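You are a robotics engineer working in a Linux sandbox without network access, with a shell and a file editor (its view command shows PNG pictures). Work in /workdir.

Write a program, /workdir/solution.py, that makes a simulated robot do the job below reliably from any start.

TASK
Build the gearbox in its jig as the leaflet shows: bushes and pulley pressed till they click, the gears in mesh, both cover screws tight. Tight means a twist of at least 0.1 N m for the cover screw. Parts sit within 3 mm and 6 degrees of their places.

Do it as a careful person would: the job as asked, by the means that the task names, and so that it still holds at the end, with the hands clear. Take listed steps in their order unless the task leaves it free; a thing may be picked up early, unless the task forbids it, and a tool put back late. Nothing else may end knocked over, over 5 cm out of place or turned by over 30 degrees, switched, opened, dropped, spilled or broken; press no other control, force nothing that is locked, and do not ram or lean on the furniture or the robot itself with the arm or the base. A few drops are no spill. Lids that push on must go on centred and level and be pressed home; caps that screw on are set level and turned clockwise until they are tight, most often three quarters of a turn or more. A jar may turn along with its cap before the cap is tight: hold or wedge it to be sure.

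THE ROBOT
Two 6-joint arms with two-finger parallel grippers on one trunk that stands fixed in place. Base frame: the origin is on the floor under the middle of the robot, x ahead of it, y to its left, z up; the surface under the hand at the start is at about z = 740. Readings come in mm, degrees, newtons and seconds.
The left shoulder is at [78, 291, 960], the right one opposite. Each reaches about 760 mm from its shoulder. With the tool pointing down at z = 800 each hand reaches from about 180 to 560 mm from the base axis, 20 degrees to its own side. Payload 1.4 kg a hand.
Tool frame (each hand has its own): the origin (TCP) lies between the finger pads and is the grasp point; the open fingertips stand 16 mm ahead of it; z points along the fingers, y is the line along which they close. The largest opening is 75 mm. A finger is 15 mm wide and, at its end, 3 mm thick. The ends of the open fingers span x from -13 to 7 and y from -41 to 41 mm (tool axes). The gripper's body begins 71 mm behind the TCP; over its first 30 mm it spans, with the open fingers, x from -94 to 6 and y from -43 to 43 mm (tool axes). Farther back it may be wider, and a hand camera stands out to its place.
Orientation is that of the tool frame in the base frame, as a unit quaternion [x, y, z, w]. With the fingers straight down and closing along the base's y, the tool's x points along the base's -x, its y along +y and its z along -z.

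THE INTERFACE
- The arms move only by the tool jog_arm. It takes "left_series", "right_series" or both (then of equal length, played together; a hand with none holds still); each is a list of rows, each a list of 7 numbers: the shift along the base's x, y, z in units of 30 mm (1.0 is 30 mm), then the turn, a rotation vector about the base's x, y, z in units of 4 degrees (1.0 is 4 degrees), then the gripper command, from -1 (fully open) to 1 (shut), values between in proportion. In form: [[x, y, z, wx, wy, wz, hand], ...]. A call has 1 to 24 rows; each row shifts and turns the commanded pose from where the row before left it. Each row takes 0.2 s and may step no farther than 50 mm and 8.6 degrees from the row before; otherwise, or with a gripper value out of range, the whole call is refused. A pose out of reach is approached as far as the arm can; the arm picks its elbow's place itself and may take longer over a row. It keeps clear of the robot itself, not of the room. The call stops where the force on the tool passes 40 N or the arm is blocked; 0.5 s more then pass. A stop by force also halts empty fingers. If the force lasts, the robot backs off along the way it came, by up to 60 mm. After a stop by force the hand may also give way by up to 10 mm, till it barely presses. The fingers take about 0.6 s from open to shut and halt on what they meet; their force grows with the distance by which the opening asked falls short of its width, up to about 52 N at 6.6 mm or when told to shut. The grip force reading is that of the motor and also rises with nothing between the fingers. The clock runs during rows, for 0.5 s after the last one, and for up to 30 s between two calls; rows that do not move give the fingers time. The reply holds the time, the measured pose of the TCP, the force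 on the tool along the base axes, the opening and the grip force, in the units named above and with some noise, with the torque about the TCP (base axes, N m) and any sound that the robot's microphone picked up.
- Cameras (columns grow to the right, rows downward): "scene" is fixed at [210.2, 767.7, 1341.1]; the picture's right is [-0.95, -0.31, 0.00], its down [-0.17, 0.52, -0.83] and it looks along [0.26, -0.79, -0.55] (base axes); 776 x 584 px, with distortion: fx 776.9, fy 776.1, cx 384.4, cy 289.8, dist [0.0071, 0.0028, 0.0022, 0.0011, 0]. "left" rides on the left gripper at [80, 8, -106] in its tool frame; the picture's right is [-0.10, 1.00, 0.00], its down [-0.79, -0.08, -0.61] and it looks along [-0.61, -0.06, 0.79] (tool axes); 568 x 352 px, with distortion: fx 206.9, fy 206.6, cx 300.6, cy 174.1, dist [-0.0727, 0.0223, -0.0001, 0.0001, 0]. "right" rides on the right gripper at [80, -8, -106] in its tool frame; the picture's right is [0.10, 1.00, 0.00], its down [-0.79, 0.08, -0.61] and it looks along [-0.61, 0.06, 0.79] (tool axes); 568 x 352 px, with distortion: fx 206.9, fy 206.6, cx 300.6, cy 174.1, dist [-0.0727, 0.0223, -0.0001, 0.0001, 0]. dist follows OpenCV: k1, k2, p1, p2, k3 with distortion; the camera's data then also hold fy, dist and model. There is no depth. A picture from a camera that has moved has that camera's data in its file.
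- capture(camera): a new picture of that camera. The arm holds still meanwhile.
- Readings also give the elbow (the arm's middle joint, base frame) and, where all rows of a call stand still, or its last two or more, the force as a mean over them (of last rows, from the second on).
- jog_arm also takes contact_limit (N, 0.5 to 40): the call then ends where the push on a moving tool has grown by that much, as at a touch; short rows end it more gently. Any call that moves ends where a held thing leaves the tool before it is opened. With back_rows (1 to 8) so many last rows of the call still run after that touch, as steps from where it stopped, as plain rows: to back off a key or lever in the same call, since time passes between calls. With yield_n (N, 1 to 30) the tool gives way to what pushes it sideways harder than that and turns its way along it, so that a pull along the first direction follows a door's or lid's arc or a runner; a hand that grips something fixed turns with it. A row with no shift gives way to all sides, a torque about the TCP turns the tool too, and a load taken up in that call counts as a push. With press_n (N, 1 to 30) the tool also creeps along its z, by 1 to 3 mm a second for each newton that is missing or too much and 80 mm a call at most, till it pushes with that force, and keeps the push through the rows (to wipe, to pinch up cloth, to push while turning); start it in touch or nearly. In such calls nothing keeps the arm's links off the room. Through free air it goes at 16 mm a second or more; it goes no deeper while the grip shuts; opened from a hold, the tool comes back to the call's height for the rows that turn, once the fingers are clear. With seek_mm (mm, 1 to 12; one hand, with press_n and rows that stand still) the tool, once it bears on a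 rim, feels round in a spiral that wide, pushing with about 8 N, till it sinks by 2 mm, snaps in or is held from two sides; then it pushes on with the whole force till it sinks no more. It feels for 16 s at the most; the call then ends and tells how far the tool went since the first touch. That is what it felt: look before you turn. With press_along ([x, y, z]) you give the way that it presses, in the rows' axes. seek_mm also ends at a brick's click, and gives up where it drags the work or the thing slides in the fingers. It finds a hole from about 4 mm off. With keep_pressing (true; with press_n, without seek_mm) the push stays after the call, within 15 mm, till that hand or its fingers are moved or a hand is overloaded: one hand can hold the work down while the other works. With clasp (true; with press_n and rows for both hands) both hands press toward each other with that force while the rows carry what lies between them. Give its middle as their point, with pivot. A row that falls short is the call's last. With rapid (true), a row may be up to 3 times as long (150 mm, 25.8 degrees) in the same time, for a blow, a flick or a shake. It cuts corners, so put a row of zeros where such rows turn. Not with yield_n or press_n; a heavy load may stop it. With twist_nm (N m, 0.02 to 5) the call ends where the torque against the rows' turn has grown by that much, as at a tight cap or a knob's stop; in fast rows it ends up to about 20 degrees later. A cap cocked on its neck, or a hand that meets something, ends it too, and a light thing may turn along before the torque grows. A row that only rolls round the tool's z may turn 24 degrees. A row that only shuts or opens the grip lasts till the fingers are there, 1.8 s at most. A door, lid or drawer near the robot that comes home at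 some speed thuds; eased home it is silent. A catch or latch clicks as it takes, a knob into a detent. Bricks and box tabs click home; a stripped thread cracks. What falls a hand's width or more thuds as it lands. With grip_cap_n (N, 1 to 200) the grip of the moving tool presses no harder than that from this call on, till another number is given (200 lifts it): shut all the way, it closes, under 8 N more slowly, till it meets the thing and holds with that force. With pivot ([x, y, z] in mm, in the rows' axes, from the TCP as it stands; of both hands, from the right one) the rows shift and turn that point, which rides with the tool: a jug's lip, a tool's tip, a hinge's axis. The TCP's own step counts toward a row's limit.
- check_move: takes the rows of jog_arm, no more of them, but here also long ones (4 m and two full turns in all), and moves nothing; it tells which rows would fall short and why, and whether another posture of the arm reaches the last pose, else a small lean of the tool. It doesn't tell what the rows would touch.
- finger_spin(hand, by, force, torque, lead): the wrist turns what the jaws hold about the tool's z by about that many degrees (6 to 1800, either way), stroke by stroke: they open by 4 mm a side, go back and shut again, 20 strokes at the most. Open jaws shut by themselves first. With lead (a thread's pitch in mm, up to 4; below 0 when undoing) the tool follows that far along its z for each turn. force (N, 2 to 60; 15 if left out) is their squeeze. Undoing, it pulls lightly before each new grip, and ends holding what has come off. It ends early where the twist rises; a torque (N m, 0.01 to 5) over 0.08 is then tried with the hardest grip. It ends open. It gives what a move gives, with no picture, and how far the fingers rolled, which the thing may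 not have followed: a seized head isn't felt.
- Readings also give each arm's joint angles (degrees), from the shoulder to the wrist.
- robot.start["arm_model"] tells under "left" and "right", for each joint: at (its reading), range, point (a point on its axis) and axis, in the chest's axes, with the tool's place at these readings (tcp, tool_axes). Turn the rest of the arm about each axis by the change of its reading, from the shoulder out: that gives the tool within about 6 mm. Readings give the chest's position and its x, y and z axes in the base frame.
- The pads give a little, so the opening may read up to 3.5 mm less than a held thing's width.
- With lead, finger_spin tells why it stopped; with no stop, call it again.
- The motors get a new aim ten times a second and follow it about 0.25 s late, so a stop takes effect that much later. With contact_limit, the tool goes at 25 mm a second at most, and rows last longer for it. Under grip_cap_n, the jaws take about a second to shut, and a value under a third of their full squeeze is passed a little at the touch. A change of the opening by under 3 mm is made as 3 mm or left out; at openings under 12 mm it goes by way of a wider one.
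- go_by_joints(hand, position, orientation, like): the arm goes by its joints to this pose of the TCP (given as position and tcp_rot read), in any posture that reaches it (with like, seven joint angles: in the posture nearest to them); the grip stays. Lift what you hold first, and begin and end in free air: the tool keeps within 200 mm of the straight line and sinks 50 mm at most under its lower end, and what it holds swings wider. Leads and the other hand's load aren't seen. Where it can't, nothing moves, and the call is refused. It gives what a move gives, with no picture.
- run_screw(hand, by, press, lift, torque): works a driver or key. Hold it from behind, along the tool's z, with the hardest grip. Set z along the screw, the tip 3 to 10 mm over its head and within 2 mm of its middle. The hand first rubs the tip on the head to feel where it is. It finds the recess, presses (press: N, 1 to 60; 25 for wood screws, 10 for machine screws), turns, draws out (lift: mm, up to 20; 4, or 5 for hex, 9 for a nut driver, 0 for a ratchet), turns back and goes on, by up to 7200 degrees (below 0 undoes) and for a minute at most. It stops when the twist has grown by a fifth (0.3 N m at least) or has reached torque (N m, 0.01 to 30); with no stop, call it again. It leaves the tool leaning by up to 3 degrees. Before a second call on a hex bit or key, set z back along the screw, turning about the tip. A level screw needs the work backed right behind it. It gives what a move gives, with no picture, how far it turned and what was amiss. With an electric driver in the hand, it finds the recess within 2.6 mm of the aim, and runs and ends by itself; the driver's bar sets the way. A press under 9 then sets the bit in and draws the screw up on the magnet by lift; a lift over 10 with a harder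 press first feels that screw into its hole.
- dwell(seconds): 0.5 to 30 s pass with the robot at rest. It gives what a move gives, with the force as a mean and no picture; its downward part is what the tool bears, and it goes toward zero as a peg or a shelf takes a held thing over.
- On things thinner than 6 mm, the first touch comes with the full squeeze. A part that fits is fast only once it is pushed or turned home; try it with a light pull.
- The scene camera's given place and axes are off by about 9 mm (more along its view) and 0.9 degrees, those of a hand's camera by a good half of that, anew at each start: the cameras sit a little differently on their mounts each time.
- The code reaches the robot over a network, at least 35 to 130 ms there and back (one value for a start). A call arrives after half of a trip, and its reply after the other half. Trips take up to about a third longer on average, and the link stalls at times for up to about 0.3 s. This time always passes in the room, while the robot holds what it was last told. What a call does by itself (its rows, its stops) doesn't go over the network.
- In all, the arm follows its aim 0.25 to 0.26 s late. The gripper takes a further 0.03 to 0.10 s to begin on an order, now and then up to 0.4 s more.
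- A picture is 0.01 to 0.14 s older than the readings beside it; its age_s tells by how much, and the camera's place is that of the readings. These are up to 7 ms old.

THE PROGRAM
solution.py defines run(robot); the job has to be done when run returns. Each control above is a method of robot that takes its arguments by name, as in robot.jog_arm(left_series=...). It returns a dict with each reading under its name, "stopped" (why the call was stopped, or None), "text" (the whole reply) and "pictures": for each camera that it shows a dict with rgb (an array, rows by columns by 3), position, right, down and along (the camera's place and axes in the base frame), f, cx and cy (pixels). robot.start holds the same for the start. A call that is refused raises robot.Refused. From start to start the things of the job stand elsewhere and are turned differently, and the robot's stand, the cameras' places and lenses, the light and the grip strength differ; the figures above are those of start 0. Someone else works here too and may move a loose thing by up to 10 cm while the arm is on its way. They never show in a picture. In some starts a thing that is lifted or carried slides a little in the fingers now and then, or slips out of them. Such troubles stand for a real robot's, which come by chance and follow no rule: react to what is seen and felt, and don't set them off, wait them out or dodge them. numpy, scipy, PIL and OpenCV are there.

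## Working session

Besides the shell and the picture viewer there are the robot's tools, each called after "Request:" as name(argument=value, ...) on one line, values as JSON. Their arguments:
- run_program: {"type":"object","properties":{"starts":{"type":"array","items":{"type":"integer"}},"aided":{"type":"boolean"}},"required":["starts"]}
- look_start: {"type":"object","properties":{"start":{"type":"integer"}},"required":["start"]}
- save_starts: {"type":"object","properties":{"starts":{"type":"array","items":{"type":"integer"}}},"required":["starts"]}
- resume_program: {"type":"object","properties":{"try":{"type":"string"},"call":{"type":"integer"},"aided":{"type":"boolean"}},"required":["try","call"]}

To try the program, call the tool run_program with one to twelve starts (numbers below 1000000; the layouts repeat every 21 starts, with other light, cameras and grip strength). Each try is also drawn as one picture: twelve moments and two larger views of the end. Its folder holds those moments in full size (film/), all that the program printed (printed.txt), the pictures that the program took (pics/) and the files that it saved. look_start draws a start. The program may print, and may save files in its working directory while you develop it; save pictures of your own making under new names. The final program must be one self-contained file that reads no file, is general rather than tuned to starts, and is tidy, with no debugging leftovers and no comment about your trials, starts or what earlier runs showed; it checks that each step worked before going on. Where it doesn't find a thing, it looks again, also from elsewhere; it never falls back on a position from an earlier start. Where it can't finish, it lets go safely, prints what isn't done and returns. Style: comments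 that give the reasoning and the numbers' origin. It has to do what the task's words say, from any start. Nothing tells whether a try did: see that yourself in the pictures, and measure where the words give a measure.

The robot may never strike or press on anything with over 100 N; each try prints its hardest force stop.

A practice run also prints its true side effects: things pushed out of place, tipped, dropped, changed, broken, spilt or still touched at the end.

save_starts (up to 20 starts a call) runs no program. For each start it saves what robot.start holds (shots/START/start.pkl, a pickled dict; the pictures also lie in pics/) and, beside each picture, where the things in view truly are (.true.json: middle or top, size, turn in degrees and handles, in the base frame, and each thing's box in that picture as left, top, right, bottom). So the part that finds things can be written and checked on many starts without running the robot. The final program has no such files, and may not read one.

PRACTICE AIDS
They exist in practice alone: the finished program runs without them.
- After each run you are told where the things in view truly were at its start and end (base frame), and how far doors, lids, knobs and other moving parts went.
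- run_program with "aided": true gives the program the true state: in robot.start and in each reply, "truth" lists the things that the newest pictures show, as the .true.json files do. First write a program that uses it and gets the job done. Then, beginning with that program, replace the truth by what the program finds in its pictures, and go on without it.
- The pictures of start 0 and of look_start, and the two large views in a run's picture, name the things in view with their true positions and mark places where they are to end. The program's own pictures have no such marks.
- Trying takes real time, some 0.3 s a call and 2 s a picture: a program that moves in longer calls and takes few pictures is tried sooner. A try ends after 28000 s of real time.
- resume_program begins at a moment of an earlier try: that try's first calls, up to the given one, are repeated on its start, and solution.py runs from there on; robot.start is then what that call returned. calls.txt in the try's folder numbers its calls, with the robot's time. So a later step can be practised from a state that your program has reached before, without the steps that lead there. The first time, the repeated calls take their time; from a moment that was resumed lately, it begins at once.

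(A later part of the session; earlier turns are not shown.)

Request:
run_program(starts=[2,7,20,8,13,9,11,16,17,3,10,15], aided=true)

```text
start 2: the program ran to its end; ended at 1760 s after 1141 calls; force stops 0; side effects: none; picture: runs/033_start2/film.png
truly, at the start (base frame, mm): gearbox case middle [448.0, 194.0, 753.0], turned -90.0 degrees; stepped shaft middle [430.0, -210.0, 774.0], turned -90.0 degrees; short shaft middle [465.0, -210.0, 767.0], turned -90.0 degrees; black shaft middle [500.0, -210.0, 777.0], turned -90.0 degrees; brass pinion middle [391.0, -44.0, 753.0], turned 154.0 degrees; cream double gear middle [445.0, 45.0, 753.0], turned 90.0 degrees; gear spacer middle [436.0, -51.0, 744.0], turned -8.0 degrees; blue gear middle [473.0, -137.0, 748.0], turned -116.0 degrees; gearbox cover middle [538.0, 194.0, 751.0], turned -98.0 degrees; flanged bush middle [663.0, 99.0, 747.0], turned -3.0 degrees; flanged bush middle [709.0, -114.0, 747.0], turned -154.0 degrees; flanged bush middle [383.0, 195.0, 747.0], turned -176.0 degrees; cover screw middle [507.0, -60.0, 744.0], turned -116.0 degrees; cover screw middle [386.0, -250.0, 744.0], turned 77.0 degrees; red pulley middle [700.0, 230.0, 747.0], turned -84.0 degrees; long socket screw middle [434.0, -322.0, 806.0], turned -90.0 degrees
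truly, at the end (base frame, mm): gearbox case middle [590.0, -10.0, 763.0], turned -90.0 degrees; stepped shaft middle [590.0, 22.0, 782.0], turned -62.0 degrees; short shaft middle [590.0, -10.0, 775.0], turned -71.0 degrees; black shaft middle [590.0, -42.0, 785.0], turned -83.0 degrees; brass pinion middle [590.0, 22.0, 779.0], turned -174.0 degrees; cream double gear middle [590.0, -10.0, 779.0], turned 53.0 degrees; blue gear middle [590.0, -42.0, 784.0], turned -112.0 degrees; gearbox cover middle [590.0, -10.0, 787.0], turned -90.0 degrees; flanged bush middle [590.0, 22.0, 759.0], turned 0.0 degrees; flanged bush middle [590.0, -42.0, 759.0], turned 140.0 degrees; cover screw middle [590.0, 55.0, 786.0], turned -9.0 degrees; cover screw middle [590.0, -75.0, 786.0], turned -53.0 degrees; red pulley middle [590.0, 22.0, 808.0], turned -112.0 degrees; long socket screw middle [434.0, -322.0, 806.0], turned -90.0 degrees; guide column middle [435.0, -390.0, 794.0], turned -90.0 degrees; long socket screw middle [466.0, -322.0, 806.0], turned -90.0 degrees
The gearbox is built.

start 7: the program ran to its end; ended at 2001 s after 1441 calls; force stops 0; side effects: gearbox cover is still touched; picture: runs/033_start7/film.png
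truly, at the start (base frame, mm): gearbox case middle [446.0, 117.0, 753.0], turned -89.0 degrees; stepped shaft middle [430.0, -260.0, 774.0], turned -90.0 degrees; short shaft middle [465.0, -260.0, 767.0], turned -90.0 degrees; black shaft middle [500.0, -260.0, 777.0], turned -90.0 degrees; brass pinion middle [711.0, -53.0, 753.0], turned -54.0 degrees; cream double gear middle [405.0, -107.0, 753.0], turned -6.0 degrees; gear spacer middle [376.0, 97.0, 744.0], turned 28.0 degrees; blue gear middle [483.0, -109.0, 748.0], turned -72.0 degrees; gearbox cover middle [539.0, 155.0, 751.0], turned -76.0 degrees; flanged bush middle [377.0, 206.0, 747.0], turned 50.0 degrees; flanged bush middle [463.0, 215.0, 747.0], turned -168.0 degrees; flanged bush middle [410.0, -212.0, 747.0], turned 25.0 degrees; cover screw middle [453.0, -223.0, 744.0], turned 179.0 degrees; cover screw middle [500.0, -32.0, 744.0], turned 167.0 degrees; red pulley middle [677.0, 59.0, 747.0], turned -68.0 degrees; long socket screw middle [434.0, -372.0, 806.0], turned -90.0 degrees
truly, at the end (base frame, mm): gearbox case middle [590.0, -60.0, 763.0], turned -90.0 degrees; stepped shaft middle [590.0, -28.0, 782.0], turned -68.0 degrees; short shaft middle [590.0, -60.0, 775.0], turned -80.0 degrees; black shaft middle [590.0, -92.0, 785.0], turned -77.0 degrees; brass pinion middle [591.0, -28.0, 779.0], turned -70.0 degrees; cream double gear middle [590.0, -60.0, 779.0], turned -38.0 degrees; blue gear middle [590.0, -92.0, 784.0], turned -86.0 degrees; gearbox cover middle [590.0, -60.0, 787.0], turned 90.0 degrees; flanged bush middle [590.0, -28.0, 759.0], turned 38.0 degrees; cover screw middle [453.0, -223.0, 744.0], turned 179.0 degrees; cover screw middle [590.0, 5.0, 786.0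], turned -14.0 degrees; red pulley middle [677.0, 59.0, 747.0], turned -68.0 degrees; red cross screwdriver middle [649.0, -210.0, 797.0], turned -90.0 degrees; leaflet middle [855.0, -94.0, 873.0], turned -94.0 degrees; blue hex key middle [526.0, -372.0, 797.0], turned -90.0 degrees; long socket screw middle [466.0, -372.0, 806.0], turned -90.0 degrees
EXC

start 20: the program ran to its end; ended at 447 s after 253 calls; force stops 0; side effects: none; picture: runs/033_start20/film.png
truly, at the start (base frame, mm): gearbox case middle [468.0, 135.0, 753.0], turned -78.0 degrees; stepped shaft middle [430.0, -210.0, 774.0], turned -90.0 degrees; short shaft middle [465.0, -210.0, 767.0], turned -90.0 degrees; black shaft middle [500.0, -210.0, 777.0], turned -90.0 degrees; brass pinion middle [409.0, 249.0, 753.0], turned -142.0 degrees; cream double gear middle [491.0, -93.0, 753.0], turned 145.0 degrees; gear spacer middle [387.0, -251.0, 744.0], turned -147.0 degrees; blue gear middle [687.0, -79.0, 748.0], turned 161.0 degrees; gearbox cover middle [607.0, 197.0, 751.0], turned 120.0 degrees; flanged bush middle [384.0, -111.0, 747.0], turned -15.0 degrees; flanged bush middle [436.0, -263.0, 747.0], turned 154.0 degrees; flanged bush middle [704.0, -142.0, 747.0], turned -5.0 degrees; cover screw middle [441.0, -156.0, 744.0], turned 109.0 degrees; cover screw middle [660.0, -299.0, 744.0], turned 148.0 degrees; red pulley middle [558.0, -144.0, 747.0], turned 3.0 degrees; guide column middle [435.0, -390.0, 794.0], turned -90.0 degrees
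truly, at the end (base frame, mm): gearbox case middle [590.0, -10.0, 763.0], turned -90.0 degrees; stepped shaft middle [430.0, -210.0, 774.0], turned -90.0 degrees; short shaft middle [465.0, -210.0, 767.0], turned -90.0 degrees; black shaft middle [500.0, -210.0, 777.0], turned -90.0 degrees; brass pinion middle [409.0, 249.0, 753.0], turned -142.0 degrees; cream double gear middle [491.0, -93.0, 753.0], turned 145.0 degrees; gear spacer middle [387.0, -251.0, 744.0], turned -147.0 degrees; blue gear middle [687.0, -79.0, 748.0], turned 161.0 degrees; gearbox cover middle [607.0, 197.0, 751.0], turned 120.0 degrees; flanged bush middle [590.0, 22.0, 759.0], turned 5.0 degrees; flanged bush middle [436.0, -263.0, 747.0], turned 154.0 degrees; flanged bush middle [739.0, -195.0, 747.0], turned -47.0 degrees; cover screw middle [441.0, -156.0, 744.0], turned 109.0 degrees; cover screw middle [660.0, -299.0, 744.0], turned 148.0 degrees; red pulley middle [558.0, -144.0, 747.0], turned 3.0 degrees; long socket screw middle [434.0, -322.0, 806.0], turned -90.0 degrees
Gave up: not to be found: driver. Not done: bush, bush, stepped shaft, short shaft, black shaft, cream gear, pinion, spacer, blue gear, cover, screw, screw, pulley

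start 8: the program ran to its end; ended at 1730 s after 1187 calls; force stops 0; side effects: none; picture: runs/033_start8/film.png
truly, at the start (base frame, mm): gearbox case middle [339.0, 89.0, 753.0], turned -78.0 degrees; stepped shaft middle [330.0, -260.0, 774.0], turned -90.0 degrees; short shaft middle [365.0, -260.0, 767.0], turned -90.0 degrees; black shaft middle [400.0, -260.0, 777.0], turned -90.0 degrees; brass pinion middle [478.0, -212.0, 753.0], turned 94.0 degrees; cream double gear middle [339.0, -84.0, 753.0], turned 8.0 degrees; gear spacer middle [389.0, -129.0, 744.0], turned 1.0 degrees; blue gear middle [564.0, -4.0, 748.0], turned -79.0 degrees; gearbox cover middle [434.0, 143.0, 751.0], turned -92.0 degrees; flanged bush middle [413.0, -196.0, 747.0], turned 174.0 degrees; flanged bush middle [357.0, -185.0, 747.0], turned 146.0 degrees; flanged bush middle [565.0, 89.0, 747.0], turned 23.0 degrees; cover screw middle [348.0, -315.0, 744.0], turned 127.0 degrees; cover screw middle [314.0, -220.0, 744.0], turned 143.0 degrees; red pulley middle [503.0, 97.0, 747.0], turned 104.0 degrees; long socket screw middle [334.0, -372.0, 806.0], turned -90.0 degrees
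truly, at the end (base frame, mm): gearbox case middle [490.0, -60.0, 763.0], turned -90.0 degrees; stepped shaft middle [490.0, -28.0, 782.0], turned -68.0 degrees; short shaft middle [490.0, -60.0, 775.0], turned -72.0 degrees; black shaft middle [490.0, -92.0, 785.0], turned -90.0 degrees; brass pinion middle [490.0, -29.0, 779.0], turned 91.0 degrees; cream double gear middle [490.0, -60.0, 779.0], turned -30.0 degrees; blue gear middle [490.0, -93.0, 784.0], turned -88.0 degrees; gearbox cover middle [489.0, -61.0, 787.0], turned -90.0 degrees; cover screw middle [290.0, -11.0, 744.0], turned 95.0 degrees; cover screw middle [490.0, 5.0, 786.0], turned -14.0 degrees; red pulley middle [503.0, 97.0, 747.0], turned 104.0 degrees; long socket screw middle [334.0, -372.0, 806.0], turned -90.0 degrees; blue hex key middle [426.0, -372.0, 797.0], turned -90.0 degrees; long socket screw middle [366.0, -372.0, 806.0], turned -90.0 degrees; guide column middle [335.0, -440.0, 794.0], turned -90.0 degrees; guide column middle [380.0, -440.0, 794.0], turned -90.0 degrees
Gave up: the screw is not between the fingers. Not done: screw, pulley

start 13: the program ran to its end; ended at 1595 s after 1101 calls; force stops 0; side effects: none; picture: runs/033_start13/film.png
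truly, at the start (base frame, mm): gearbox case middle [385.0, 130.0, 753.0], turned -90.0 degrees; stepped shaft middle [380.0, -260.0, 774.0], turned -90.0 degrees; short shaft middle [415.0, -260.0, 767.0], turned -90.0 degrees; black shaft middle [450.0, -260.0, 777.0], turned -90.0 degrees; brass pinion middle [633.0, -308.0, 753.0], turned 45.0 degrees; cream double gear middle [420.0, 0.0, 753.0], turned -45.0 degrees; gear spacer middle [338.0, -145.0, 744.0], turned 88.0 degrees; blue gear middle [410.0, -129.0, 748.0], turned -55.0 degrees; gearbox cover middle [508.0, 148.0, 751.0], turned -2.0 degrees; flanged bush middle [355.0, 16.0, 747.0], turned -114.0 degrees; flanged bush middle [320.0, 102.0, 747.0], turned 115.0 degrees; flanged bush middle [627.0, -23.0, 747.0], turned -132.0 degrees; cover screw middle [590.0, -263.0, 744.0], turned 84.0 degrees; cover screw middle [316.0, -239.0, 744.0], turned -90.0 degrees; red pulley middle [628.0, 61.0, 747.0], turned 154.0 degrees; long socket screw middle [384.0, -372.0, 806.0], turned -90.0 degrees
truly, at the end (base frame, mm): gearbox case middle [540.0, -60.0, 763.0], turned -90.0 degrees; stepped shaft middle [540.0, -28.0, 782.0], turned -64.0 degrees; short shaft middle [540.0, -60.0, 775.0], turned -66.0 degrees; black shaft middle [539.0, -92.0, 785.0], turned -63.0 degrees; brass pinion middle [540.0, -28.0, 779.0], turned 59.0 degrees; cream double gear middle [540.0, -60.0, 779.0], turned -76.0 degrees; blue gear middle [540.0, -92.0, 784.0], turned -72.0 degrees; gearbox cover middle [539.0, -60.0, 787.0], turned -90.0 degrees; flanged bush middle [540.0, -28.0, 759.0], turned -148.0 degrees; cover screw middle [540.0, 5.0, 786.0], turned -44.0 degrees; cover screw middle [316.0, -239.0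, 744.0], turned -90.0 degrees; red pulley middle [628.0, 61.0, 747.0], turned 154.0 degrees; long socket screw middle [384.0, -372.0, 806.0], turned -90.0 degrees; long socket screw middle [416.0, -372.0, 806.0], turned -90.0 degrees; blue hex key middle [476.0, -372.0, 797.0], turned -90.0 degrees; guide column middle [385.0, -440.0, 794.0], turned -90.0 degrees
Gave up: the right arm was stopped on its way: stopped in row 4 (right hand): the arm was blocked (arm near the robot's body); the commanded pose is now the measured one. Not done: screw, pulley

start 9: the program ran to its end; ended at 2001 s after 1326 calls; force stops 0; side effects: gearbox cover is still touched; picture: runs/033_start9/film.png
truly, at the start (base frame, mm): gearbox case middle [430.0, 182.0, 753.0], turned -84.0 degrees; stepped shaft middle [380.0, -210.0, 774.0], turned -90.0 degrees; short shaft middle [415.0, -210.0, 767.0], turned -90.0 degrees; black shaft middle [450.0, -210.0, 777.0], turned -90.0 degrees; brass pinion middle [346.0, -169.0, 753.0], turned 50.0 degrees; cream double gear middle [428.0, -62.0, 753.0], turned 15.0 degrees; gear spacer middle [631.0, 64.0, 744.0], turned 119.0 degrees; blue gear middle [438.0, -146.0, 748.0], turned -65.0 degrees; gearbox cover middle [560.0, 214.0, 751.0], turned -19.0 degrees; flanged bush middle [505.0, 138.0, 747.0], turned 24.0 degrees; flanged bush middle [342.0, 93.0, 747.0], turned 82.0 degrees; flanged bush middle [414.0, -269.0, 747.0], turned 140.0 degrees; cover screw middle [520.0, -286.0, 744.0], turned 20.0 degrees; cover screw middle [613.0, -93.0, 744.0], turned -38.0 degrees; red pulley middle [542.0, -151.0, 747.0], turned 71.0 degrees; guide column middle [385.0, -390.0, 794.0], turned -90.0 degrees
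truly, at the end (base frame, mm): gearbox case middle [540.0, -10.0, 763.0], turned -90.0 degrees; stepped shaft middle [540.0, 21.0, 782.0], turned -68.0 degrees; short shaft middle [539.0, -10.0, 775.0], turned -96.0 degrees; black shaft middle [540.0, -43.0, 785.0], turned -81.0 degrees; brass pinion middle [540.0, 21.0, 779.0], turned 79.0 degrees; cream double gear middle [539.0, -11.0, 779.0], turned -14.0 degrees; blue gear middle [539.0, -43.0, 784.0], turned -83.0 degrees; gearbox cover middle [539.0, -11.0, 788.0], turned -91.0 degrees; flanged bush middle [540.0, 22.0, 759.0], turned 21.0 degrees; cover screw middle [520.0, -286.0, 744.0], turned 20.0 degrees; cover screw middle [540.0, 55.0, 786.0], turned 129.0 degrees; red pulley middle [542.0, -151.0, 747.0], turned 71.0 degrees; long socket screw middle [384.0, -322.0, 806.0], turned -90.0 degrees; red cross screwdriver middle [599.0, -160.0, 797.0], turned -90.0 degrees; leaflet middle [756.0, -30.0, 873.0], turned -91.0 degrees; long socket screw middle [416.0, -322.0, 806.0], turned -90.0 degrees
EXC

start 11: the program ran to its end; ended at 712 s after 460 calls; force stops 0; side effects: none; picture: runs/033_start11/film.png
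truly, at the start (base frame, mm): gearbox case middle [367.0, 170.0, 753.0], turned -91.0 degrees; stepped shaft middle [380.0, -210.0, 774.0], turned -90.0 degrees; short shaft middle [415.0, -210.0, 767.0], turned -90.0 degrees; black shaft middle [450.0, -210.0, 777.0], turned -90.0 degrees; brass pinion middle [449.0, -107.0, 753.0], turned -174.0 degrees; cream double gear middle [390.0, -37.0, 753.0], turned 24.0 degrees; gear spacer middle [583.0, 92.0, 744.0], turned 108.0 degrees; blue gear middle [385.0, -273.0, 748.0], turned 70.0 degrees; gearbox cover middle [550.0, 223.0, 751.0], turned -5.0 degrees; flanged bush middle [340.0, -129.0, 747.0], turned -47.0 degrees; flanged bush middle [656.0, 56.0, 747.0], turned -168.0 degrees; flanged bush middle [547.0, -141.0, 747.0], turned -107.0 degrees; cover screw middle [661.0, -28.0, 744.0], turned -54.0 degrees; cover screw middle [535.0, -272.0, 744.0], turned 157.0 degrees; red pulley middle [652.0, 135.0, 747.0], turned 4.0 degrees; long socket screw middle [384.0, -322.0, 806.0], turned -90.0 degrees
truly, at the end (base frame, mm): gearbox case middle [540.0, -10.0, 763.0], turned -90.0 degrees; stepped shaft middle [540.0, 22.0, 782.0], turned -59.0 degrees; short shaft middle [540.0, -10.0, 775.0], turned -79.0 degrees; black shaft middle [540.0, -42.0, 785.0], turned -70.0 degrees; brass pinion middle [540.0, 21.0, 779.0], turned -147.0 degrees; cream double gear middle [540.0, -10.0, 779.0], turned -9.0 degrees; blue gear middle [540.0, -42.0, 784.0], turned 121.0 degrees; gearbox cover middle [541.0, -10.0, 787.0], turned -90.0 degrees; flanged bush middle [540.0, 22.0, 759.0], turned -152.0 degrees; cover screw middle [637.0, -20.0, 744.0], turned -18.0 degrees; red pulley middle [652.0, 135.0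, 747.0], turned 4.0 degrees; red cross screwdriver middle [599.0, -160.0, 797.0], turned -90.0 degrees; leaflet middle [805.0, 10.0, 873.0], turned -92.0 degrees; blue hex key middle [476.0, -322.0, 797.0], turned -90.0 degrees; crank handle middle [555.0, -365.0, 762.0], turned -90.0 degrees; feed spindle middle [475.0, -390.0, 786.0], turned -90.0 degrees
Gave up: there is no clear way for the right arm. Not done: screw, screw, pulley
While clearing away: there is no clear way for the right arm.
While clearing away: there is no clear way for the right arm.

start 16: the program ran to its end; ended at 2001 s after 1243 calls; force stops 0; side effects: none; picture: runs/033_start16/film.png
truly, at the start (base frame, mm): gearbox case middle [429.0, 146.0, 753.0], turned -93.0 degrees; stepped shaft middle [430.0, -260.0, 774.0], turned -90.0 degrees; short shaft middle [465.0, -260.0, 767.0], turned -90.0 degrees; black shaft middle [500.0, -260.0, 777.0], turned -90.0 degrees; brass pinion middle [479.0, -91.0, 753.0], turned 139.0 degrees; cream double gear middle [460.0, 18.0, 753.0], turned 153.0 degrees; gear spacer middle [461.0, -326.0, 744.0], turned -29.0 degrees; blue gear middle [488.0, -178.0, 748.0], turned 45.0 degrees; gearbox cover middle [537.0, 167.0, 751.0], turned -88.0 degrees; flanged bush middle [703.0, -64.0, 747.0], turned -115.0 degrees; flanged bush middle [544.0, -310.0, 747.0], turned -32.0 degrees; flanged bush middle [424.0, -42.0, 747.0], turned 48.0 degrees; cover screw middle [356.0, -132.0, 742.0], turned 165.0 degrees; cover screw middle [656.0, 19.0, 744.0], turned -39.0 degrees; red pulley middle [689.0, 157.0, 747.0], turned 72.0 degrees; guide column middle [435.0, -440.0, 794.0], turned -90.0 degrees
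truly, at the end (base frame, mm): gearbox case middle [590.0, -60.0, 763.0], turned -90.0 degrees; stepped shaft middle [590.0, -28.0, 782.0], turned -62.0 degrees; short shaft middle [590.0, -60.0, 775.0], turned -71.0 degrees; black shaft middle [590.0, -92.0, 785.0], turned -66.0 degrees; brass pinion middle [590.0, -28.0, 779.0], turned 139.0 degrees; cream double gear middle [590.0, -60.0, 779.0], turned 119.0 degrees; blue gear middle [590.0, -92.0, 784.0], turned 52.0 degrees; gearbox cover middle [590.0, -60.0, 787.0], turned -91.0 degrees; flanged bush middle [590.0, -92.0, 759.0], turned 83.0 degrees; cover screw middle [590.0, -125.0, 786.0], turned -100.0 degrees; cover screw middle [590.0, 5.0, 786.0], turned -81.0 degrees; red pulley middle [689.0, 157.0, 747.0], turned 72.0 degrees; red cross screwdriver middle [649.0, -210.0, 797.0], turned -90.0 degrees; blue hex key middle [526.0, -372.0, 797.0], turned -90.0 degrees; leaflet middle [855.0, -83.0, 873.0], turned -85.0 degrees; long socket screw middle [466.0, -372.0, 806.0], turned -90.0 degrees
EXC

start 17: the program ran to its end; ended at 2000 s after 1407 calls; force stops 0; side effects: gearbox screw a is still touched; picture: runs/033_start17/film.png
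truly, at the start (base frame, mm): gearbox case middle [314.0, 151.0, 753.0], turned -90.0 degrees; stepped shaft middle [330.0, -260.0, 774.0], turned -90.0 degrees; short shaft middle [365.0, -260.0, 767.0], turned -90.0 degrees; black shaft middle [400.0, -260.0, 777.0], turned -90.0 degrees; brass pinion middle [342.0, -75.0, 753.0], turned 143.0 degrees; cream double gear middle [333.0, -164.0, 753.0], turned -133.0 degrees; gear spacer middle [408.0, -171.0, 744.0], turned 63.0 degrees; blue gear middle [577.0, -47.0, 748.0], turned -101.0 degrees; gearbox cover middle [408.0, 142.0, 751.0], turned -86.0 degrees; flanged bush middle [494.0, 123.0, 747.0], turned -28.0 degrees; flanged bush middle [400.0, -299.0, 747.0], turned -127.0 degrees; flanged bush middle [371.0, -337.0, 747.0], turned -92.0 degrees; cover screw middle [470.0, -223.0, 744.0], turned 165.0 degrees; cover screw middle [547.0, -308.0, 744.0], turned 38.0 degrees; red pulley middle [617.0, 157.0, 747.0], turned 8.0 degrees; long socket screw middle [334.0, -372.0, 806.0], turned -90.0 degrees
truly, at the end (base frame, mm): gearbox case middle [490.0, -60.0, 763.0], turned -90.0 degrees; stepped shaft middle [490.0, -28.0, 782.0], turned -67.0 degrees; short shaft middle [490.0, -60.0, 775.0], turned -56.0 degrees; black shaft middle [489.0, -92.0, 785.0], turned -69.0 degrees; brass pinion middle [490.0, -28.0, 779.0], turned 122.0 degrees; cream double gear middle [490.0, -60.0, 779.0], turned -166.0 degrees; blue gear middle [489.0, -92.0, 784.0], turned -133.0 degrees; gearbox cover middle [489.0, -60.0, 787.0], turned -91.0 degrees; flanged bush middle [490.0, -28.0, 759.0], turned -44.0 degrees; cover screw middle [490.0, 5.0, 786.0], turned -61.0 degrees; cover screw middle [547.0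, -308.0, 744.0], turned 38.0 degrees; red pulley middle [617.0, 157.0, 747.0], turned 8.0 degrees; long socket screw middle [334.0, -372.0, 806.0], turned -90.0 degrees; long socket screw middle [366.0, -372.0, 806.0], turned -90.0 degrees; blue hex key middle [426.0, -372.0, 797.0], turned -90.0 degrees; red cross screwdriver middle [549.0, -210.0, 797.0], turned -90.0 degrees
EXC

start 3: the program ran to its end; ended at 1768 s after 1094 calls; force stops 0; side effects: none; picture: runs/033_start3/film.png
truly, at the start (base frame, mm): gearbox case middle [338.0, 267.0, 753.0], turned -95.0 degrees; stepped shaft middle [380.0, -110.0, 774.0], turned -90.0 degrees; short shaft middle [415.0, -110.0, 767.0], turned -90.0 degrees; black shaft middle [450.0, -110.0, 777.0], turned -90.0 degrees; brass pinion middle [428.0, 127.0, 753.0], turned 134.0 degrees; cream double gear middle [425.0, -6.0, 753.0], turned 172.0 degrees; gear spacer middle [450.0, -161.0, 744.0], turned -114.0 degrees; blue gear middle [338.0, 30.0, 748.0], turned 31.0 degrees; gearbox cover middle [475.0, 293.0, 751.0], turned -162.0 degrees; flanged bush middle [533.0, -41.0, 747.0], turned -174.0 degrees; flanged bush middle [610.0, 15.0, 747.0], turned -142.0 degrees; flanged bush middle [633.0, 137.0, 747.0], turned -65.0 degrees; cover screw middle [336.0, 158.0, 744.0], turned 125.0 degrees; cover screw middle [550.0, -172.0, 744.0], turned -163.0 degrees; red pulley middle [603.0, 277.0, 747.0], turned -39.0 degrees; slide table middle [376.0, -440.0, 761.0], turned -90.0 degrees
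truly, at the end (base frame, mm): gearbox case middle [540.0, 90.0, 763.0], turned -90.0 degrees; short shaft middle [540.0, 90.0, 775.0], turned -69.0 degrees; black shaft middle [540.0, 58.0, 785.0], turned -71.0 degrees; brass pinion middle [540.0, 122.0, 779.0], turned 133.0 degrees; cream double gear middle [540.0, 90.0, 779.0], turned -156.0 degrees; blue gear middle [540.0, 58.0, 784.0], turned 33.0 degrees; gearbox cover middle [540.0, 90.0, 787.0], turned 90.0 degrees; flanged bush middle [540.0, 58.0, 759.0], turned -164.0 degrees; flanged bush middle [540.0, 122.0, 759.0], turned -55.0 degrees; cover screw middle [540.0, 155.0, 786.0], turned -72.0 degrees; cover screw middle [540.0, 25.0, 786.0], turned -30.0 degrees; red pulley middle [540.0, 122.0, 808.0], turned -51.0 degrees; guide column middle [385.0, -290.0, 794.0], turned -90.0 degrees; guide column middle [430.0, -290.0, 794.0], turned -90.0 degrees; long socket screw middle [384.0, -222.0, 806.0], turned -90.0 degrees; long socket screw middle [416.0, -222.0, 806.0], turned -90.0 degrees
The gearbox is built.

start 10: the program ran to its end; ended at 2003 s after 1411 calls; force stops 0; side effects: none; picture: runs/033_start10/film.png
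truly, at the start (base frame, mm): gearbox case middle [460.0, 49.0, 753.0], turned -82.0 degrees; stepped shaft middle [430.0, -310.0, 774.0], turned -90.0 degrees; short shaft middle [465.0, -310.0, 767.0], turned -90.0 degrees; black shaft middle [500.0, -310.0, 777.0], turned -90.0 degrees; brass pinion middle [682.0, -147.0, 753.0], turned 140.0 degrees; cream double gear middle [425.0, -181.0, 753.0], turned 179.0 degrees; gear spacer middle [583.0, -262.0, 744.0], turned -51.0 degrees; blue gear middle [548.0, 96.0, 748.0], turned -38.0 degrees; gearbox cover middle [685.0, 129.0, 751.0], turned -5.0 degrees; flanged bush middle [407.0, -239.0, 747.0], turned -177.0 degrees; flanged bush middle [373.0, -10.0, 747.0], turned -66.0 degrees; flanged bush middle [675.0, 39.0, 747.0], turned -157.0 degrees; cover screw middle [457.0, -77.0, 744.0], turned -1.0 degrees; cover screw middle [402.0, -358.0, 744.0], turned 19.0 degrees; red pulley middle [494.0, -184.0, 747.0], turned -42.0 degrees; long socket screw middle [434.0, -422.0, 806.0], turned -90.0 degrees
truly, at the end (base frame, mm): gearbox case middle [590.0, -110.0, 763.0], turned -90.0 degrees; stepped shaft middle [589.0, -78.0, 782.0], turned -60.0 degrees; short shaft middle [589.0, -110.0, 775.0], turned -67.0 degrees; black shaft middle [589.0, -142.0, 785.0], turned -68.0 degrees; brass pinion middle [589.0, -78.0, 779.0], turned 152.0 degrees; cream double gear middle [589.0, -110.0, 779.0], turned 160.0 degrees; blue gear middle [589.0, -142.0, 784.0], turned -70.0 degrees; gearbox cover middle [589.0, -110.0, 787.0], turned -90.0 degrees; flanged bush middle [590.0, -142.0, 759.0], turned -91.0 degrees; cover screw middle [590.0, -45.0, 786.0], turned -168.0 degrees; cover screw middle [590.0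, -175.0, 792.0], turned 31.0 degrees; red pulley middle [494.0, -184.0, 747.0], turned -42.0 degrees; red cross screwdriver middle [649.0, -260.0, 797.0], turned -90.0 degrees; leaflet middle [823.0, -156.0, 873.0], turned -93.0 degrees; blue hex key middle [526.0, -422.0, 797.0], turned -90.0 degrees; long socket screw middle [466.0, -422.0, 806.0], turned -90.0 degrees
EXC

start 15: the program ran to its end; ended at 2000 s after 1351 calls; force stops 0; side effects: none; picture: runs/033_start15/film.png
truly, at the start (base frame, mm): gearbox case middle [394.0, 191.0, 753.0], turned -25.0 degrees; stepped shaft middle [380.0, -160.0, 774.0], turned -90.0 degrees; short shaft middle [415.0, -160.0, 767.0], turned -90.0 degrees; black shaft middle [450.0, -160.0, 777.0], turned -90.0 degrees; brass pinion middle [480.0, -114.0, 753.0], turned 69.0 degrees; cream double gear middle [538.0, 190.0, 753.0], turned 41.0 degrees; gear spacer middle [371.0, -18.0, 744.0], turned 110.0 degrees; blue gear middle [532.0, -236.0, 748.0], turned 73.0 degrees; gearbox cover middle [507.0, 293.0, 751.0], turned 178.0 degrees; flanged bush middle [617.0, 234.0, 747.0], turned 49.0 degrees; flanged bush middle [424.0, 7.0, 747.0], turned -169.0 degrees; flanged bush middle [423.0, -84.0, 747.0], turned 116.0 degrees; cover screw middle [583.0, -172.0, 744.0], turned 173.0 degrees; cover screw middle [610.0, -238.0, 744.0], turned 175.0 degrees; red pulley middle [638.0, 88.0, 747.0], turned -29.0 degrees; guide column middle [385.0, -340.0, 794.0], turned -90.0 degrees
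truly, at the end (base frame, mm): gearbox case middle [540.0, 40.0, 763.0], turned -90.0 degrees; stepped shaft middle [540.0, 72.0, 782.0], turned -66.0 degrees; short shaft middle [540.0, 40.0, 775.0], turned -69.0 degrees; black shaft middle [540.0, 8.0, 785.0], turned -69.0 degrees; brass pinion middle [540.0, 72.0, 779.0], turned 93.0 degrees; cream double gear middle [540.0, 40.0, 779.0], turned 42.0 degrees; gear spacer middle [540.0, 8.0, 771.0], turned 89.0 degrees; blue gear middle [540.0, 8.0, 784.0], turned 169.0 degrees; gearbox cover middle [540.0, 40.0, 787.0], turned 89.0 degrees; cover screw middle [540.0, -25.0, 786.0], turned -177.0 degrees; cover screw middle [540.0, 105.0, 786.0], turned -27.0 degrees; red pulley middle [638.0, 88.0, 747.0], turned -29.0 degrees; red cross screwdriver middle [599.0, -110.0, 797.0], turned -90.0 degrees; leaflet middle [778.0, 2.0, 873.0], turned -90.0 degrees; blue hex key middle [476.0, -272.0, 797.0], turned -90.0 degrees; long socket screw middle [416.0, -272.0, 806.0], turned -90.0 degrees
EXC
```

```bash
cd /workdir; for s in 2 7 20 8 13 9 11 16 17 3 10 15; do echo "== $s"; grep -E '^(=====|LOST|FAILED|strokes|END|early)' runs/033_start$s/log.txt | sed -E 's/ at\[[^]]*\] room[0-9.-]+ least[0-9.]+//g; s/ cpu[0-9]+$//; s/===== //' | cut -c1-150 | awk '!/^(case|bush|stepped|short|black|cream|pinion|spacer|blue)/' | tr '\n' ';' | cut -c1-1900; echo; done
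```

```text
== 2
rake bush [-42.4  42.4   0. ] #47 t76;driver r y10 p50 -> r y20 p50 #47 t76;aside driver r y9 p50 #69 t117;early bush [676.5 -83.5 740.2] True;cover l y-98 p60 -> l y-90 p60 #448 t642;screw r y132 p-30 -> r y30 p55 #478 t684;strokes 5.75 left 35 [ 19.5 -70.5] #502 t722;strokes 10.39 left 30 [ -5.5 -40.5] #703 t1065;screw r y7 p15 -> r y59 p15 #809 t1211;screw l y-120 p-25 -> l y-30 p60 #830 t1244;strokes 5.54 right 35 [ 66.5 -23.5] #862 t1294;strokes 10.28 right 30 [41.5  6.5] #1019 t1587;pulley l y-2 p45 -> l y-30 p45 #1097 t1698;END calls 1141 pics 209 t 1759.5 cpu 65.11 MB 314;

== 7
early pinion [717.9 -48.2 740. ] True;cover l y-75 p25 -> l y0 p25 #409 t528;cover r y0 p60 -> r y90 p60 #430 t562;LOST the cover is no longer where it was #434 t573;cover l y1 p25 -> l y14 p25 #441 t585;cover r y14 p55 -> r y90 p55 #464 t614;screw l y-11 p40 -> l y-59 p40 #497 t660;screw r y-59 p-30 -> r y30 p55 #521 t702;strokes 6.84 right 40 [67.5 -7.5] #549 t740;strokes 11.74 right 35 [50. 15.] #782 t1108;FAILED the screw does not get tight #925 t1302;strokes 6.83 right 40 [67.5 -7.5] #927 t1304;strokes 11.74 right 35 [50. 15.] #939 t1323;FAILED the screw does not get tight #1082 t1516;strokes 6.85 right 40 [67.5 -7.5] #1084 t1518;strokes 11.76 right 35 [50. 15.] #1096 t1537;FAILED the screw does not get tight #1252 t1746;strokes 6.85 right 40 [67.5 -7.5] #1254 t1748;strokes 11.76 right 35 [45. 10.] #1266 t1766;FAILED the screw does not get tight #1413 t1961;strokes 6.86 right 40 [67.5 -7.5] #1415 t1963;strokes 11.77 right 35 [45. 10.] #1425 t1980;END calls 1441 pics 248 t 2001.1 cpu 76.09 MB 294;

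== 20
rake bush [ 25.9 -96.6   0. ] #47 t83;driver r y10 p50 -> r y10 p50 #47 t83;aside driver r y10 p50 #65 t121;early bush [ 725.2 -235.3  740. ] True;LOST the bush is no longer where it was #78 t143;LOST the bush is not between the fingers #149 t246;rake bush [-20.  -34.6   0. ] #157 t262;driver r y0 p55 -> r y0 p55 #157 t262;LOST the driver slipped out of the fingers #167 t280;END calls 253 pics 96 t 446.7 cpu 41.62 MB 294;

== 8
FAILED the bush did not click #218 t311;cover r y88 p35 -> r y90 p35 #438 t581;screw r y30 p-25 -> r y39 p60 #465 t614;strokes 3.67 left 25 [  34. -101.] #495 t657;FAILED the screw does not run down #734 t1074;strokes 3.68 left 25 [  34. -101.] #736 t1076;strokes 8.0 left 15 [-18.5 -53.5] #747 t1091;FAILED the screw does not get tight #890 t1284;strokes 3.68 left 25 [  34. -101.] #892 t1286;strokes 8.0 left 15 [-18.5 -53.5] #916 t1338;screw r y57 p-10 -> r y29 p-10 #1058 t1532;screw l y-149 p-30 -> l y-40 p55 #1082 t1572;LOST the screw is not between the fingers #1095 t1595;screw l y-153 p-30 -> l y-40 p55 #1102 t1603;LOST the screw is not between the fingers #1112 t1622;screw l y-154 p-30 -> l y-40 p55 #1120 t1631;LOST the screw is not between the fingers #1130 t1648;screw l y-153 p-30 -> l y-40 p55 #1137 t1657;LOST the screw is not between the fingers #1147 t1675;screw l y-154 p-30 -> l y-40 p55 #1156 t1684;LOST the screw is not between the fingers #1166 t1698;screw l y-153 p-30 -> l y-40 p55 #1173 t1706;LOST the screw is not between the fingers #1183 t1721;END calls 1187 pics 229 t 1729.5 cpu 68.71 MB 302;

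== 13
cover l y-1 p50 -> l y-90 p50 #394 t538;screw r y-3 p40 -> r y59 p40 #422 t579;screw l y-120 p-30 -> l y-30 p55 #444 t620;strokes 4.89 right 35 [ 85.8 -19.2] #475 t665;strokes 9.32 right 25 [48.3 13.3] #643 t968;FAILED the screw does not get tight #787 t1169;strokes 4.9 right 35 [ 85.8 -19.2] #789 t1171;strokes 9.33 right 25 [48.3 13.3] #800 t1188;FAILED the screw does not get tight #942 t1369;strokes 4.9 right 35 [ 85.8 -19.2] #944 t1371;strokes 9.34 right 25 [48.3 13.3] #956 t1394;screw r y158 p-40 -> r y20 p45 #1083 t1568;LOST the screw is not between the fingers #1093 t1584;END calls 1101 pics 211 t 1595.4 cpu 59.02 MB 365;

== 9
LOST the blue gear is no longer where it was #381 t552;cover l y-19 p40 -> l y-90 p40 #419 t604;screw r y-25 p30 -> r y59 p30 #449 t647;screw l y-120 p-30 -> l y-30 p55 #482 t707;strokes 4.1 left 30 [ 31.1 -88.9] #505 t744;strokes 8.45 left 20 [ -8.9 -43.9] #651 t1028;FAILED the screw does not get tight #801 t1237;strokes 4.09 left 30 [ 31.1 -88.9] #804 t1241;strokes 8.45 left 20 [ -8.9 -43.9] #894 t1393;FAILED the screw does not get tight #1044 t1600;strokes 4.09 left 30 [ 31.1 -88.9] #1047 t1603;strokes 8.45 left 20 [ -8.9 -43.9] #1111 t1696;FAILED the screw does not get tight #1263 t1906;strokes 4.09 left 30 [ 31.1 -88.9] #1266 t1910;strokes 8.45 left 20 [ -8.9 -43.9] #1289 t1952;END calls 1326 pics 223 t 2001.2 cpu 72.67 MB 359;

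== 11
cover l y-5 p45 -> l y-90 p45 #391 t587;screw r y42 p45 -> r y59 p45 #420 t626;FAILED there is no clear way for the right arm #426 t650;screw r y42 p45 -> r y59 p45 #426 t650;LOST the screw is no longer where it was #434 t672;screw r y41 p45 -> r y59 p45 #442 t682;FAILED there is no clear way for the right arm #457 t704;aside screw r y0 p45 #457 t704;aside screw r y0 p45 #457 t704;aside screw r y0 p45 #457 t704;END calls 460 pics 141 t 711.8 cpu 64.0 MB 297;

== 16
early screw [685.5  35.4 742.2] True;screw r y30 p45 -> r y59 p45 #103 t197;cover l y-87 p60 -> l y-90 p60 #466 t706;screw l y-120 p-25 -> l y-30 p60 #502 t756;strokes 6.33 right 40 [ 74.9 -15.1] #522 t783;strokes 11.52 left 35 [-12.8 -47.8] #710 t1127;FAILED the screw does not get tight #867 t1356;strokes 6.37 right 40 [ 74.9 -15.1] #870 t1360;strokes 11.51 left 35 [-12.8 -47.8] #884 t1387;screw r y25 p-20 -> r y20 p65 #922 t1446;LOST the screw is no longer where it was #928 t1458;screw l y-160 p-25 -> l y-40 p60 #935 t1466;LOST the screw is no longer where it was #941 t1479;screw r y23 p-20 -> r y20 p65 #950 t1496;FAILED the screw lies the other way round #952 t1500;screw l y-159 p-25 -> l y-40 p60 #953 t1500;strokes 4.39 right 30 [ 78.6 -41.4] #985 t1552;strokes 8.81 right 20 [33.6 -1.4] #1155 t1874;END calls 1243 pics 240 t 2000.7 cpu 72.9 MB 358;

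== 17
LOST the bush is no longer where it was #82 t144;cover r y93 p35 -> r y90 p35 #417 t578;screw r y96 p10 -> r y59 p10 #450 t622;screw l y-120 p-30 -> l y-40 p55 #475 t662;strokes 3.8 left 25 [ 35.9 -99.1] #503 t702;FAILED the screw does not run down #734 t1029;strokes 3.8 left 25 [ 35.9 -99.1] #736 t1031;FAILED the screw does not run down #967 t1342;strokes 3.82 left 25 [ 35.9 -99.1] #969 t1344;strokes 8.02 left 15 [-16.6 -51.6] #1017 t1439;FAILED the screw does not get tight #1152 t1635;strokes 3.81 left 25 [ 35.9 -99.1] #1154 t1637;strokes 8.02 left 15 [-16.6 -51.6] #1166 t1656;FAILED the screw does not get tight #1322 t1876;strokes 3.8 left 25 [ 35.9 -99.1] #1324 t1878;END calls 1407 pics 247 t 2000.3 cpu 80.26 MB 302;

== 3
cover l y17 p25 -> l y-90 p25 #372 t535;screw l y13 p-25 -> l y-19 p60 #397 t569;strokes 3.38 left 25 [ 65.8 -99.2] #420 t600;strokes 7.62 left 10 [ -6.7 -41.7] #549 t903;FAILED the screw does not get tight #689 t1085;strokes 3.38 left 25 [ 65.8 -99.2] #692 t1089;strokes 7.62 left 10 [ -6.7 -41.7] #704 t1106;screw r y0 p20 -> r y29 p20 #789 t1224;screw l y29 p-30 -> l y-30 p55 #816 t1271;strokes 4.48 left 30 [ 30.5 -89.5] #845 t1315;strokes 8.81 left 20 [-14.5 -49.5] #976 t1598;pulley l y-8 p30 -> l y-19 p30 #1056 t1717;END calls 1094 pics 204 t 1768.4 cpu 65.09 MB 304;

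== 10
cover l y-5 p45 -> l y-90 p45 #400 t553;cover r y89 p40 -> r y90 p40 #425 t592;screw r y0 p20 -> r y59 p20 #460 t640;LOST the screw is no longer where it was #462 t648;screw r y0 p20 -> r y59 p20 #468 t659;screw l y-120 p-30 -> l y-30 p55 #484 t682;strokes 5.4 right 35 [ 74.6 -15.4] #528 t741;strokes 9.72 right 25 [42.1  7.1] #736 t1096;FAILED the screw does not get tight #878 t1262;strokes 5.44 right 35 [ 74.6 -15.4] #880 t1264;strokes 9.79 right 25 [42.1  7.1] #905 t1307;FAILED the screw does not get tight #1041 t1484;strokes 5.47 right 35 [ 74.6 -15.4] #1043 t1486;strokes 9.87 right 25 [42.1  7.1] #1063 t1511;FAILED the screw does not get tight #1200 t1694;strokes 5.47 right 35 [ 74.6 -15.4] #1202 t1696;strokes 9.88 right 25 [42.1  7.1] #1214 t1712;screw r y-43 p25 -> r y59 p25 #1352 t1904;screw l y-120 p-25 -> l y-40 p60 #1372 t1937;strokes 4.06 right 30 [ 76.7 -43.3] #1399 t1976;END calls 1411 pics 254 t 2003.0 cpu 82.67 MB 359;

== 15
cover l y-1 p45 -> l y-90 p45 #370 t532;screw r y-5 p40 -> r y59 p40 #397 t572;screw l y59 p-30 -> l y-19 p55 #417 t610;FAILED the screw would not go in #553 t768;aside screw l y30 p-30 #553 t768;screw r y-58 p35 -> r y59 p35 #567 t787;screw l y59 p-30 -> l y-19 p55 #586 t822;strokes 4.21 left 30 [ 37.7 -82.3] #624 t871;strokes 8.6 left 20 [ -2.3 -37.3] #838 t1214;screw l y29 p-25 -> l y-30 p60 #888 t1282;strokes 4.45 right 30 [ 90.6 -29.4] #910 t1308;strokes 8.85 right 20 [45.6 10.6] #1045 t1580;FAILED the screw does not get tight #1190 t1778;strokes 4.46 right 30 [ 90.6 -29.4] #1192 t1780;strokes 8.85 right 20 [45.6 10.6] #1204 t1796;FAILED the screw does not get tight #1345 t1992;strokes 4.45 right 30 [ 90.6 -29.4] #1347 t1994;END calls 1351 pics 240 t 2000.1 cpu 77.37 MB 356;
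```

```bash
cd /workdir; ls -la --time-style=full-iso runs/033_start*/log.txt | awk '{print $7,$9}' | cut -c1-8,19-; st(){ awk -v n=$2 '/^strokes/{c++} c>=1&&c<=n' runs/033_start$1/log.txt | grep -vE '^(look|back out|entry)' | sed -E 's/measure screw ([0-9.]+) \[[^]]*\] true \[[^]]* ([0-9.]+) *\] tilt ([^ ]+) yaw ([^ ]+) .*/   m\1 z\2 y\4/; s/stopped in row ([0-9]+) \([a-z ]*\): the (.{18}).*/r\1 \2/; s/stroke //' | tr -s ' ' | tr '\n' ';' | cut -c1-$3; echo; }; echo 3; st 3 2 4200; echo; echo 9; st 9 2 4200
```

```text
07:56:55 runs/033_start10/log.txt
07:05:48 runs/033_start11/log.txt
07:40:22 runs/033_start13/log.txt
07:58:59 runs/033_start15/log.txt
07:50:59 runs/033_start16/log.txt
07:51:17 runs/033_start17/log.txt
07:46:48 runs/033_start2/log.txt
07:00:03 runs/033_start20/log.txt
07:46:29 runs/033_start3/log.txt
08:01:33 runs/033_start7/log.txt
07:40:12 runs/033_start8/log.txt
08:07:49 runs/033_start9/log.txt
3
strokes 3.38 left 25 [ 65.8 -99.2] #420 t600 cpu39; m0.77 z792. y136.0;[-0. 0.6 0.8] 9.4 165 free 0.14;[ 0.5 -0.4 -1.1] 9.4 165 free 0.14;[0.3 0.6 1.4] 9.2 165 free 0.14; m0.77 z791. y-3.0;[0.3 1. 1.6] 8.8 165 free 0.14;[ 0.8 -0.1 0.2] 9.4 165 free 0.14;[1.1 0. 0.6] 9.5 165 free 0.14; m0.71 z789. y-134.0;[ 0.3 0.1 -0.8] 9.4 165 free 0.14;[-0.1 0.8 0.6] 9.4 165 free 0.14;[-0.6 1.3 0.6] 9.4 165 free 0.14; m0.65 z788. y95.0;[ 0.2 0.6 -0. ] 9.4 165 free 0.14;[-1.2 0.9 0.4] 9.4 165 free 0.14;[-1.1 0.8 -0.4] 9.0 164 free 0.14; m0.59 z786. y-36.0;[-1. 0.4 -0.2] 9.0 164 free 0.14;[-1. 0.8 0.2] 9.0 164 free 0.14;[0.3 0.2 0.5] 9.2 164 free 0.14; m0.5 z786. y-65.0; !! 546 r13 torque grew by the;[-1. 0.7 0.2] 9.0 72 twist 0.14;strokes 7.62 left 10 [ -6.7 -41.7] #549 t903 cpu41; m0.59 z786. y-66.0;[-1.1 -0. -1.1] 9.0 34 free 0.21; m0.53 z786. y-66.0;[ 0. -0.6 -0.3] 9.0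 34 free 0.21; m0.53 z786. y-66.0;[-0. -0.4 -0.4] 9.0 34 free 0.21; m0.58 z786. y-67.0;[-0.7 -0.4 -0.9] 9.0 34 free 0.21; m0.56 z786. y-68.0;[-1. -0.1 -0.4] 9.0 34 free 0.18; m0.53 z786. y-68.0;[-0.7 0.6 -0.6] 9.0 35 free 0.18; m0.68 z786. y-68.0;[-4.6 0.8 -1.1] 18.0 0 missed 0.18; m0.71 z786. y-68.0;[-2.4 0.3 -1.2] 9.2 34 free 0.18; m0.58 z786. y-69.0;[-3.5 0.8 -0.7] 18.0 0 missed 0.15; m0.47 z786. y-69.0;[-0.5 0.1 -1.3] 9.2 34 free 0.15; m0.56 z786. y-69.0;[-3.7 0. -1.7] 18.0 0 missed 0.15; m0.72 z786. y-69.0;[-3.1 1.1 -1.2] 18.0 0 missed 0.15; m0.39 z786. y-69.0;[-3.4 1.4 -1.4] 18.0 0 missed 0.14; m0.47 z786. y-69.0;[-3.1 1.7 -1.2] 18.0 0 missed 0.14; m0.47 z786. y-69.0;[-3.4 0.8 -1.3] 18.0 0 missed 0.14; m0.53 z786. y-69.0;[-3.5 0.8 -1. ] 18.0 0 missed 0.14;FAILED the screw does not get tight #689 t1085 cpu44;


9
strokes 4.1 left 30 [ 31.1 -88.9] #505 t744 cpu52; m0.82 z792. y44.0;[ 1.2 -0.1 0.8] 9.3 120 free 0.14;[-0.4 1. -0.5] 9.3 120 free 0.14;[-0.6 1.4 -2.9] 9.7 120 free 0.14; m0.66 z791. y47.0;[-0.1 1.8 0.3] 9.3 120 free 0.14;[-0.3 -0.4 0.9] 9.3 120 free 0.14;[ 1.3 0.7 -0.1] 9.7 120 free 0.14; m0.64 z790. y48.0;[1.5 0.2 2. ] 17.7 0 missed 0.14; m0.53 z790. y48.0;[0.3 0.4 0.2] 9.3 120 free 0.14;[ 1.4 -0.1 0.3] 9.3 120 free 0.14; m0.44 z789. y166.0;[-0.2 0.6 -0.4] 9.5 121 free 0.14;[-0.1 -0.5 0.3] 9.3 120 free 0.14;[ 0.4 -0.4 -0.8] 9.3 120 free 0.14; m0.56 z788. y167.0;[ 1.1 -1.5 0.3] 9.5 120 free 0.14;[0.7 0.3 2.1] 17.5 0 missed 0.14; m0.53 z788. y47.0;[ 0.3 -0.6 0.6] 9.3 120 free 0.14; m0.64 z788. y-72.0;[-1.4 0.4 0.2] 9.3 120 free 0.14;[ 0.7 -0.8 -0.5] 9.5 120 free 0.14;[ 0. -0.4 -0.1] 9.3 120 free 0.14; m0.53 z787. y-71.0;[ 0.3 -0.4 0.2] 8.9 119 free 0.14; !! 648 r6 torque grew by the;[ 0.7 -0.2 -0.1] 9.1 26 twist 0.14;strokes 8.45 left 20 [ -8.9 -43.9] #651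 t1028 cpu55; m0.56 z786. y-145.0;[-0.8 -0.3 -1.2] 9.1 34 free 0.21; m0.47 z786. y-146.0;[ 0.7 0.1 -0.6] 9.1 34 free 0.21; m0.75 z786. y-146.0;[ 0.4 0. -0.4] 9.1 34 free 0.21; m0.69 z786. y-146.0;[-0.8 0.6 -0.6] 9.1 34 free 0.21; m0.53 z786. y-147.0;[ 0.3 0.3 -0.4] 9.1 34 free 0.18; m0.64 z786. y-147.0;[-0.2 0.9 0.1] 9.1 34 free 0.18; m0.6 z786. y-148.0;[-1. 1.2 -1.4] 9.1 34 free 0.18; !! 715 left hand out of reach, approached as far as the arm can: row 1 (row 1: the arm can't take that pose from this posture; short by 0.0 mm and 3.0 degrees) ; m0.79 z786. y-148.0;[-0.4 0.7 -1.5] 9.1 34 free 0.18; !! 725 left hand out of reach, approached as far as the arm can: row 1 (row 1: the arm can't take that pose from this posture; short by 0.0 mm and 4.0 degrees) ; m0.51 z786. y-149.0;[ 5.4 -2.7 -1.2] 18.2 0 missed 0.15; m0.65 z786. y-149.0;[ 2.6 -1.1 -1.4] 18.1 0 missed 0.15; m0.59 z786. y-149.0;[ 1.3 -0.1 -0.8] 9.3 34 free 0.15; m0.64 z786. y-149.0;[-0.2 0.5 -1.7] 9.1 34 free 0.15; m0.61 z786. y-149.0;[ 0. 0.2 -1.3] 8.9 34 free 0.14; !! 770 left hand out of reach, approached as far as the arm can: row 1 (row 1: the arm can't take that pose from this posture; short by 0.0 mm and 3.0 degrees) ; m0.49 z786. y-150.0;[-0.6 0.9 -1. ] 8.9 34 free 0.14; !! 780 left hand out of reach, approached as far as the arm can: row 1 (row 1: the arm can't take that pose from this posture; short by 0.0 mm and 3.0 degrees) ; m0.63 z786. y-150.0;[-0.1 0.8 -0.2] 8.9 34 free 0.14; !! 790 left hand out of reach, approached as far as the arm can: row 1 (row 1: the arm can't take that pose from this posture; short by 0.0 mm and 3.0 degrees) ; m0.61 z786. y-151.0;[-0.2 0.6 -1.1] 8.9 34 free 0.14;FAILED the screw does not get tight #801 t1237 cpu58;
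```

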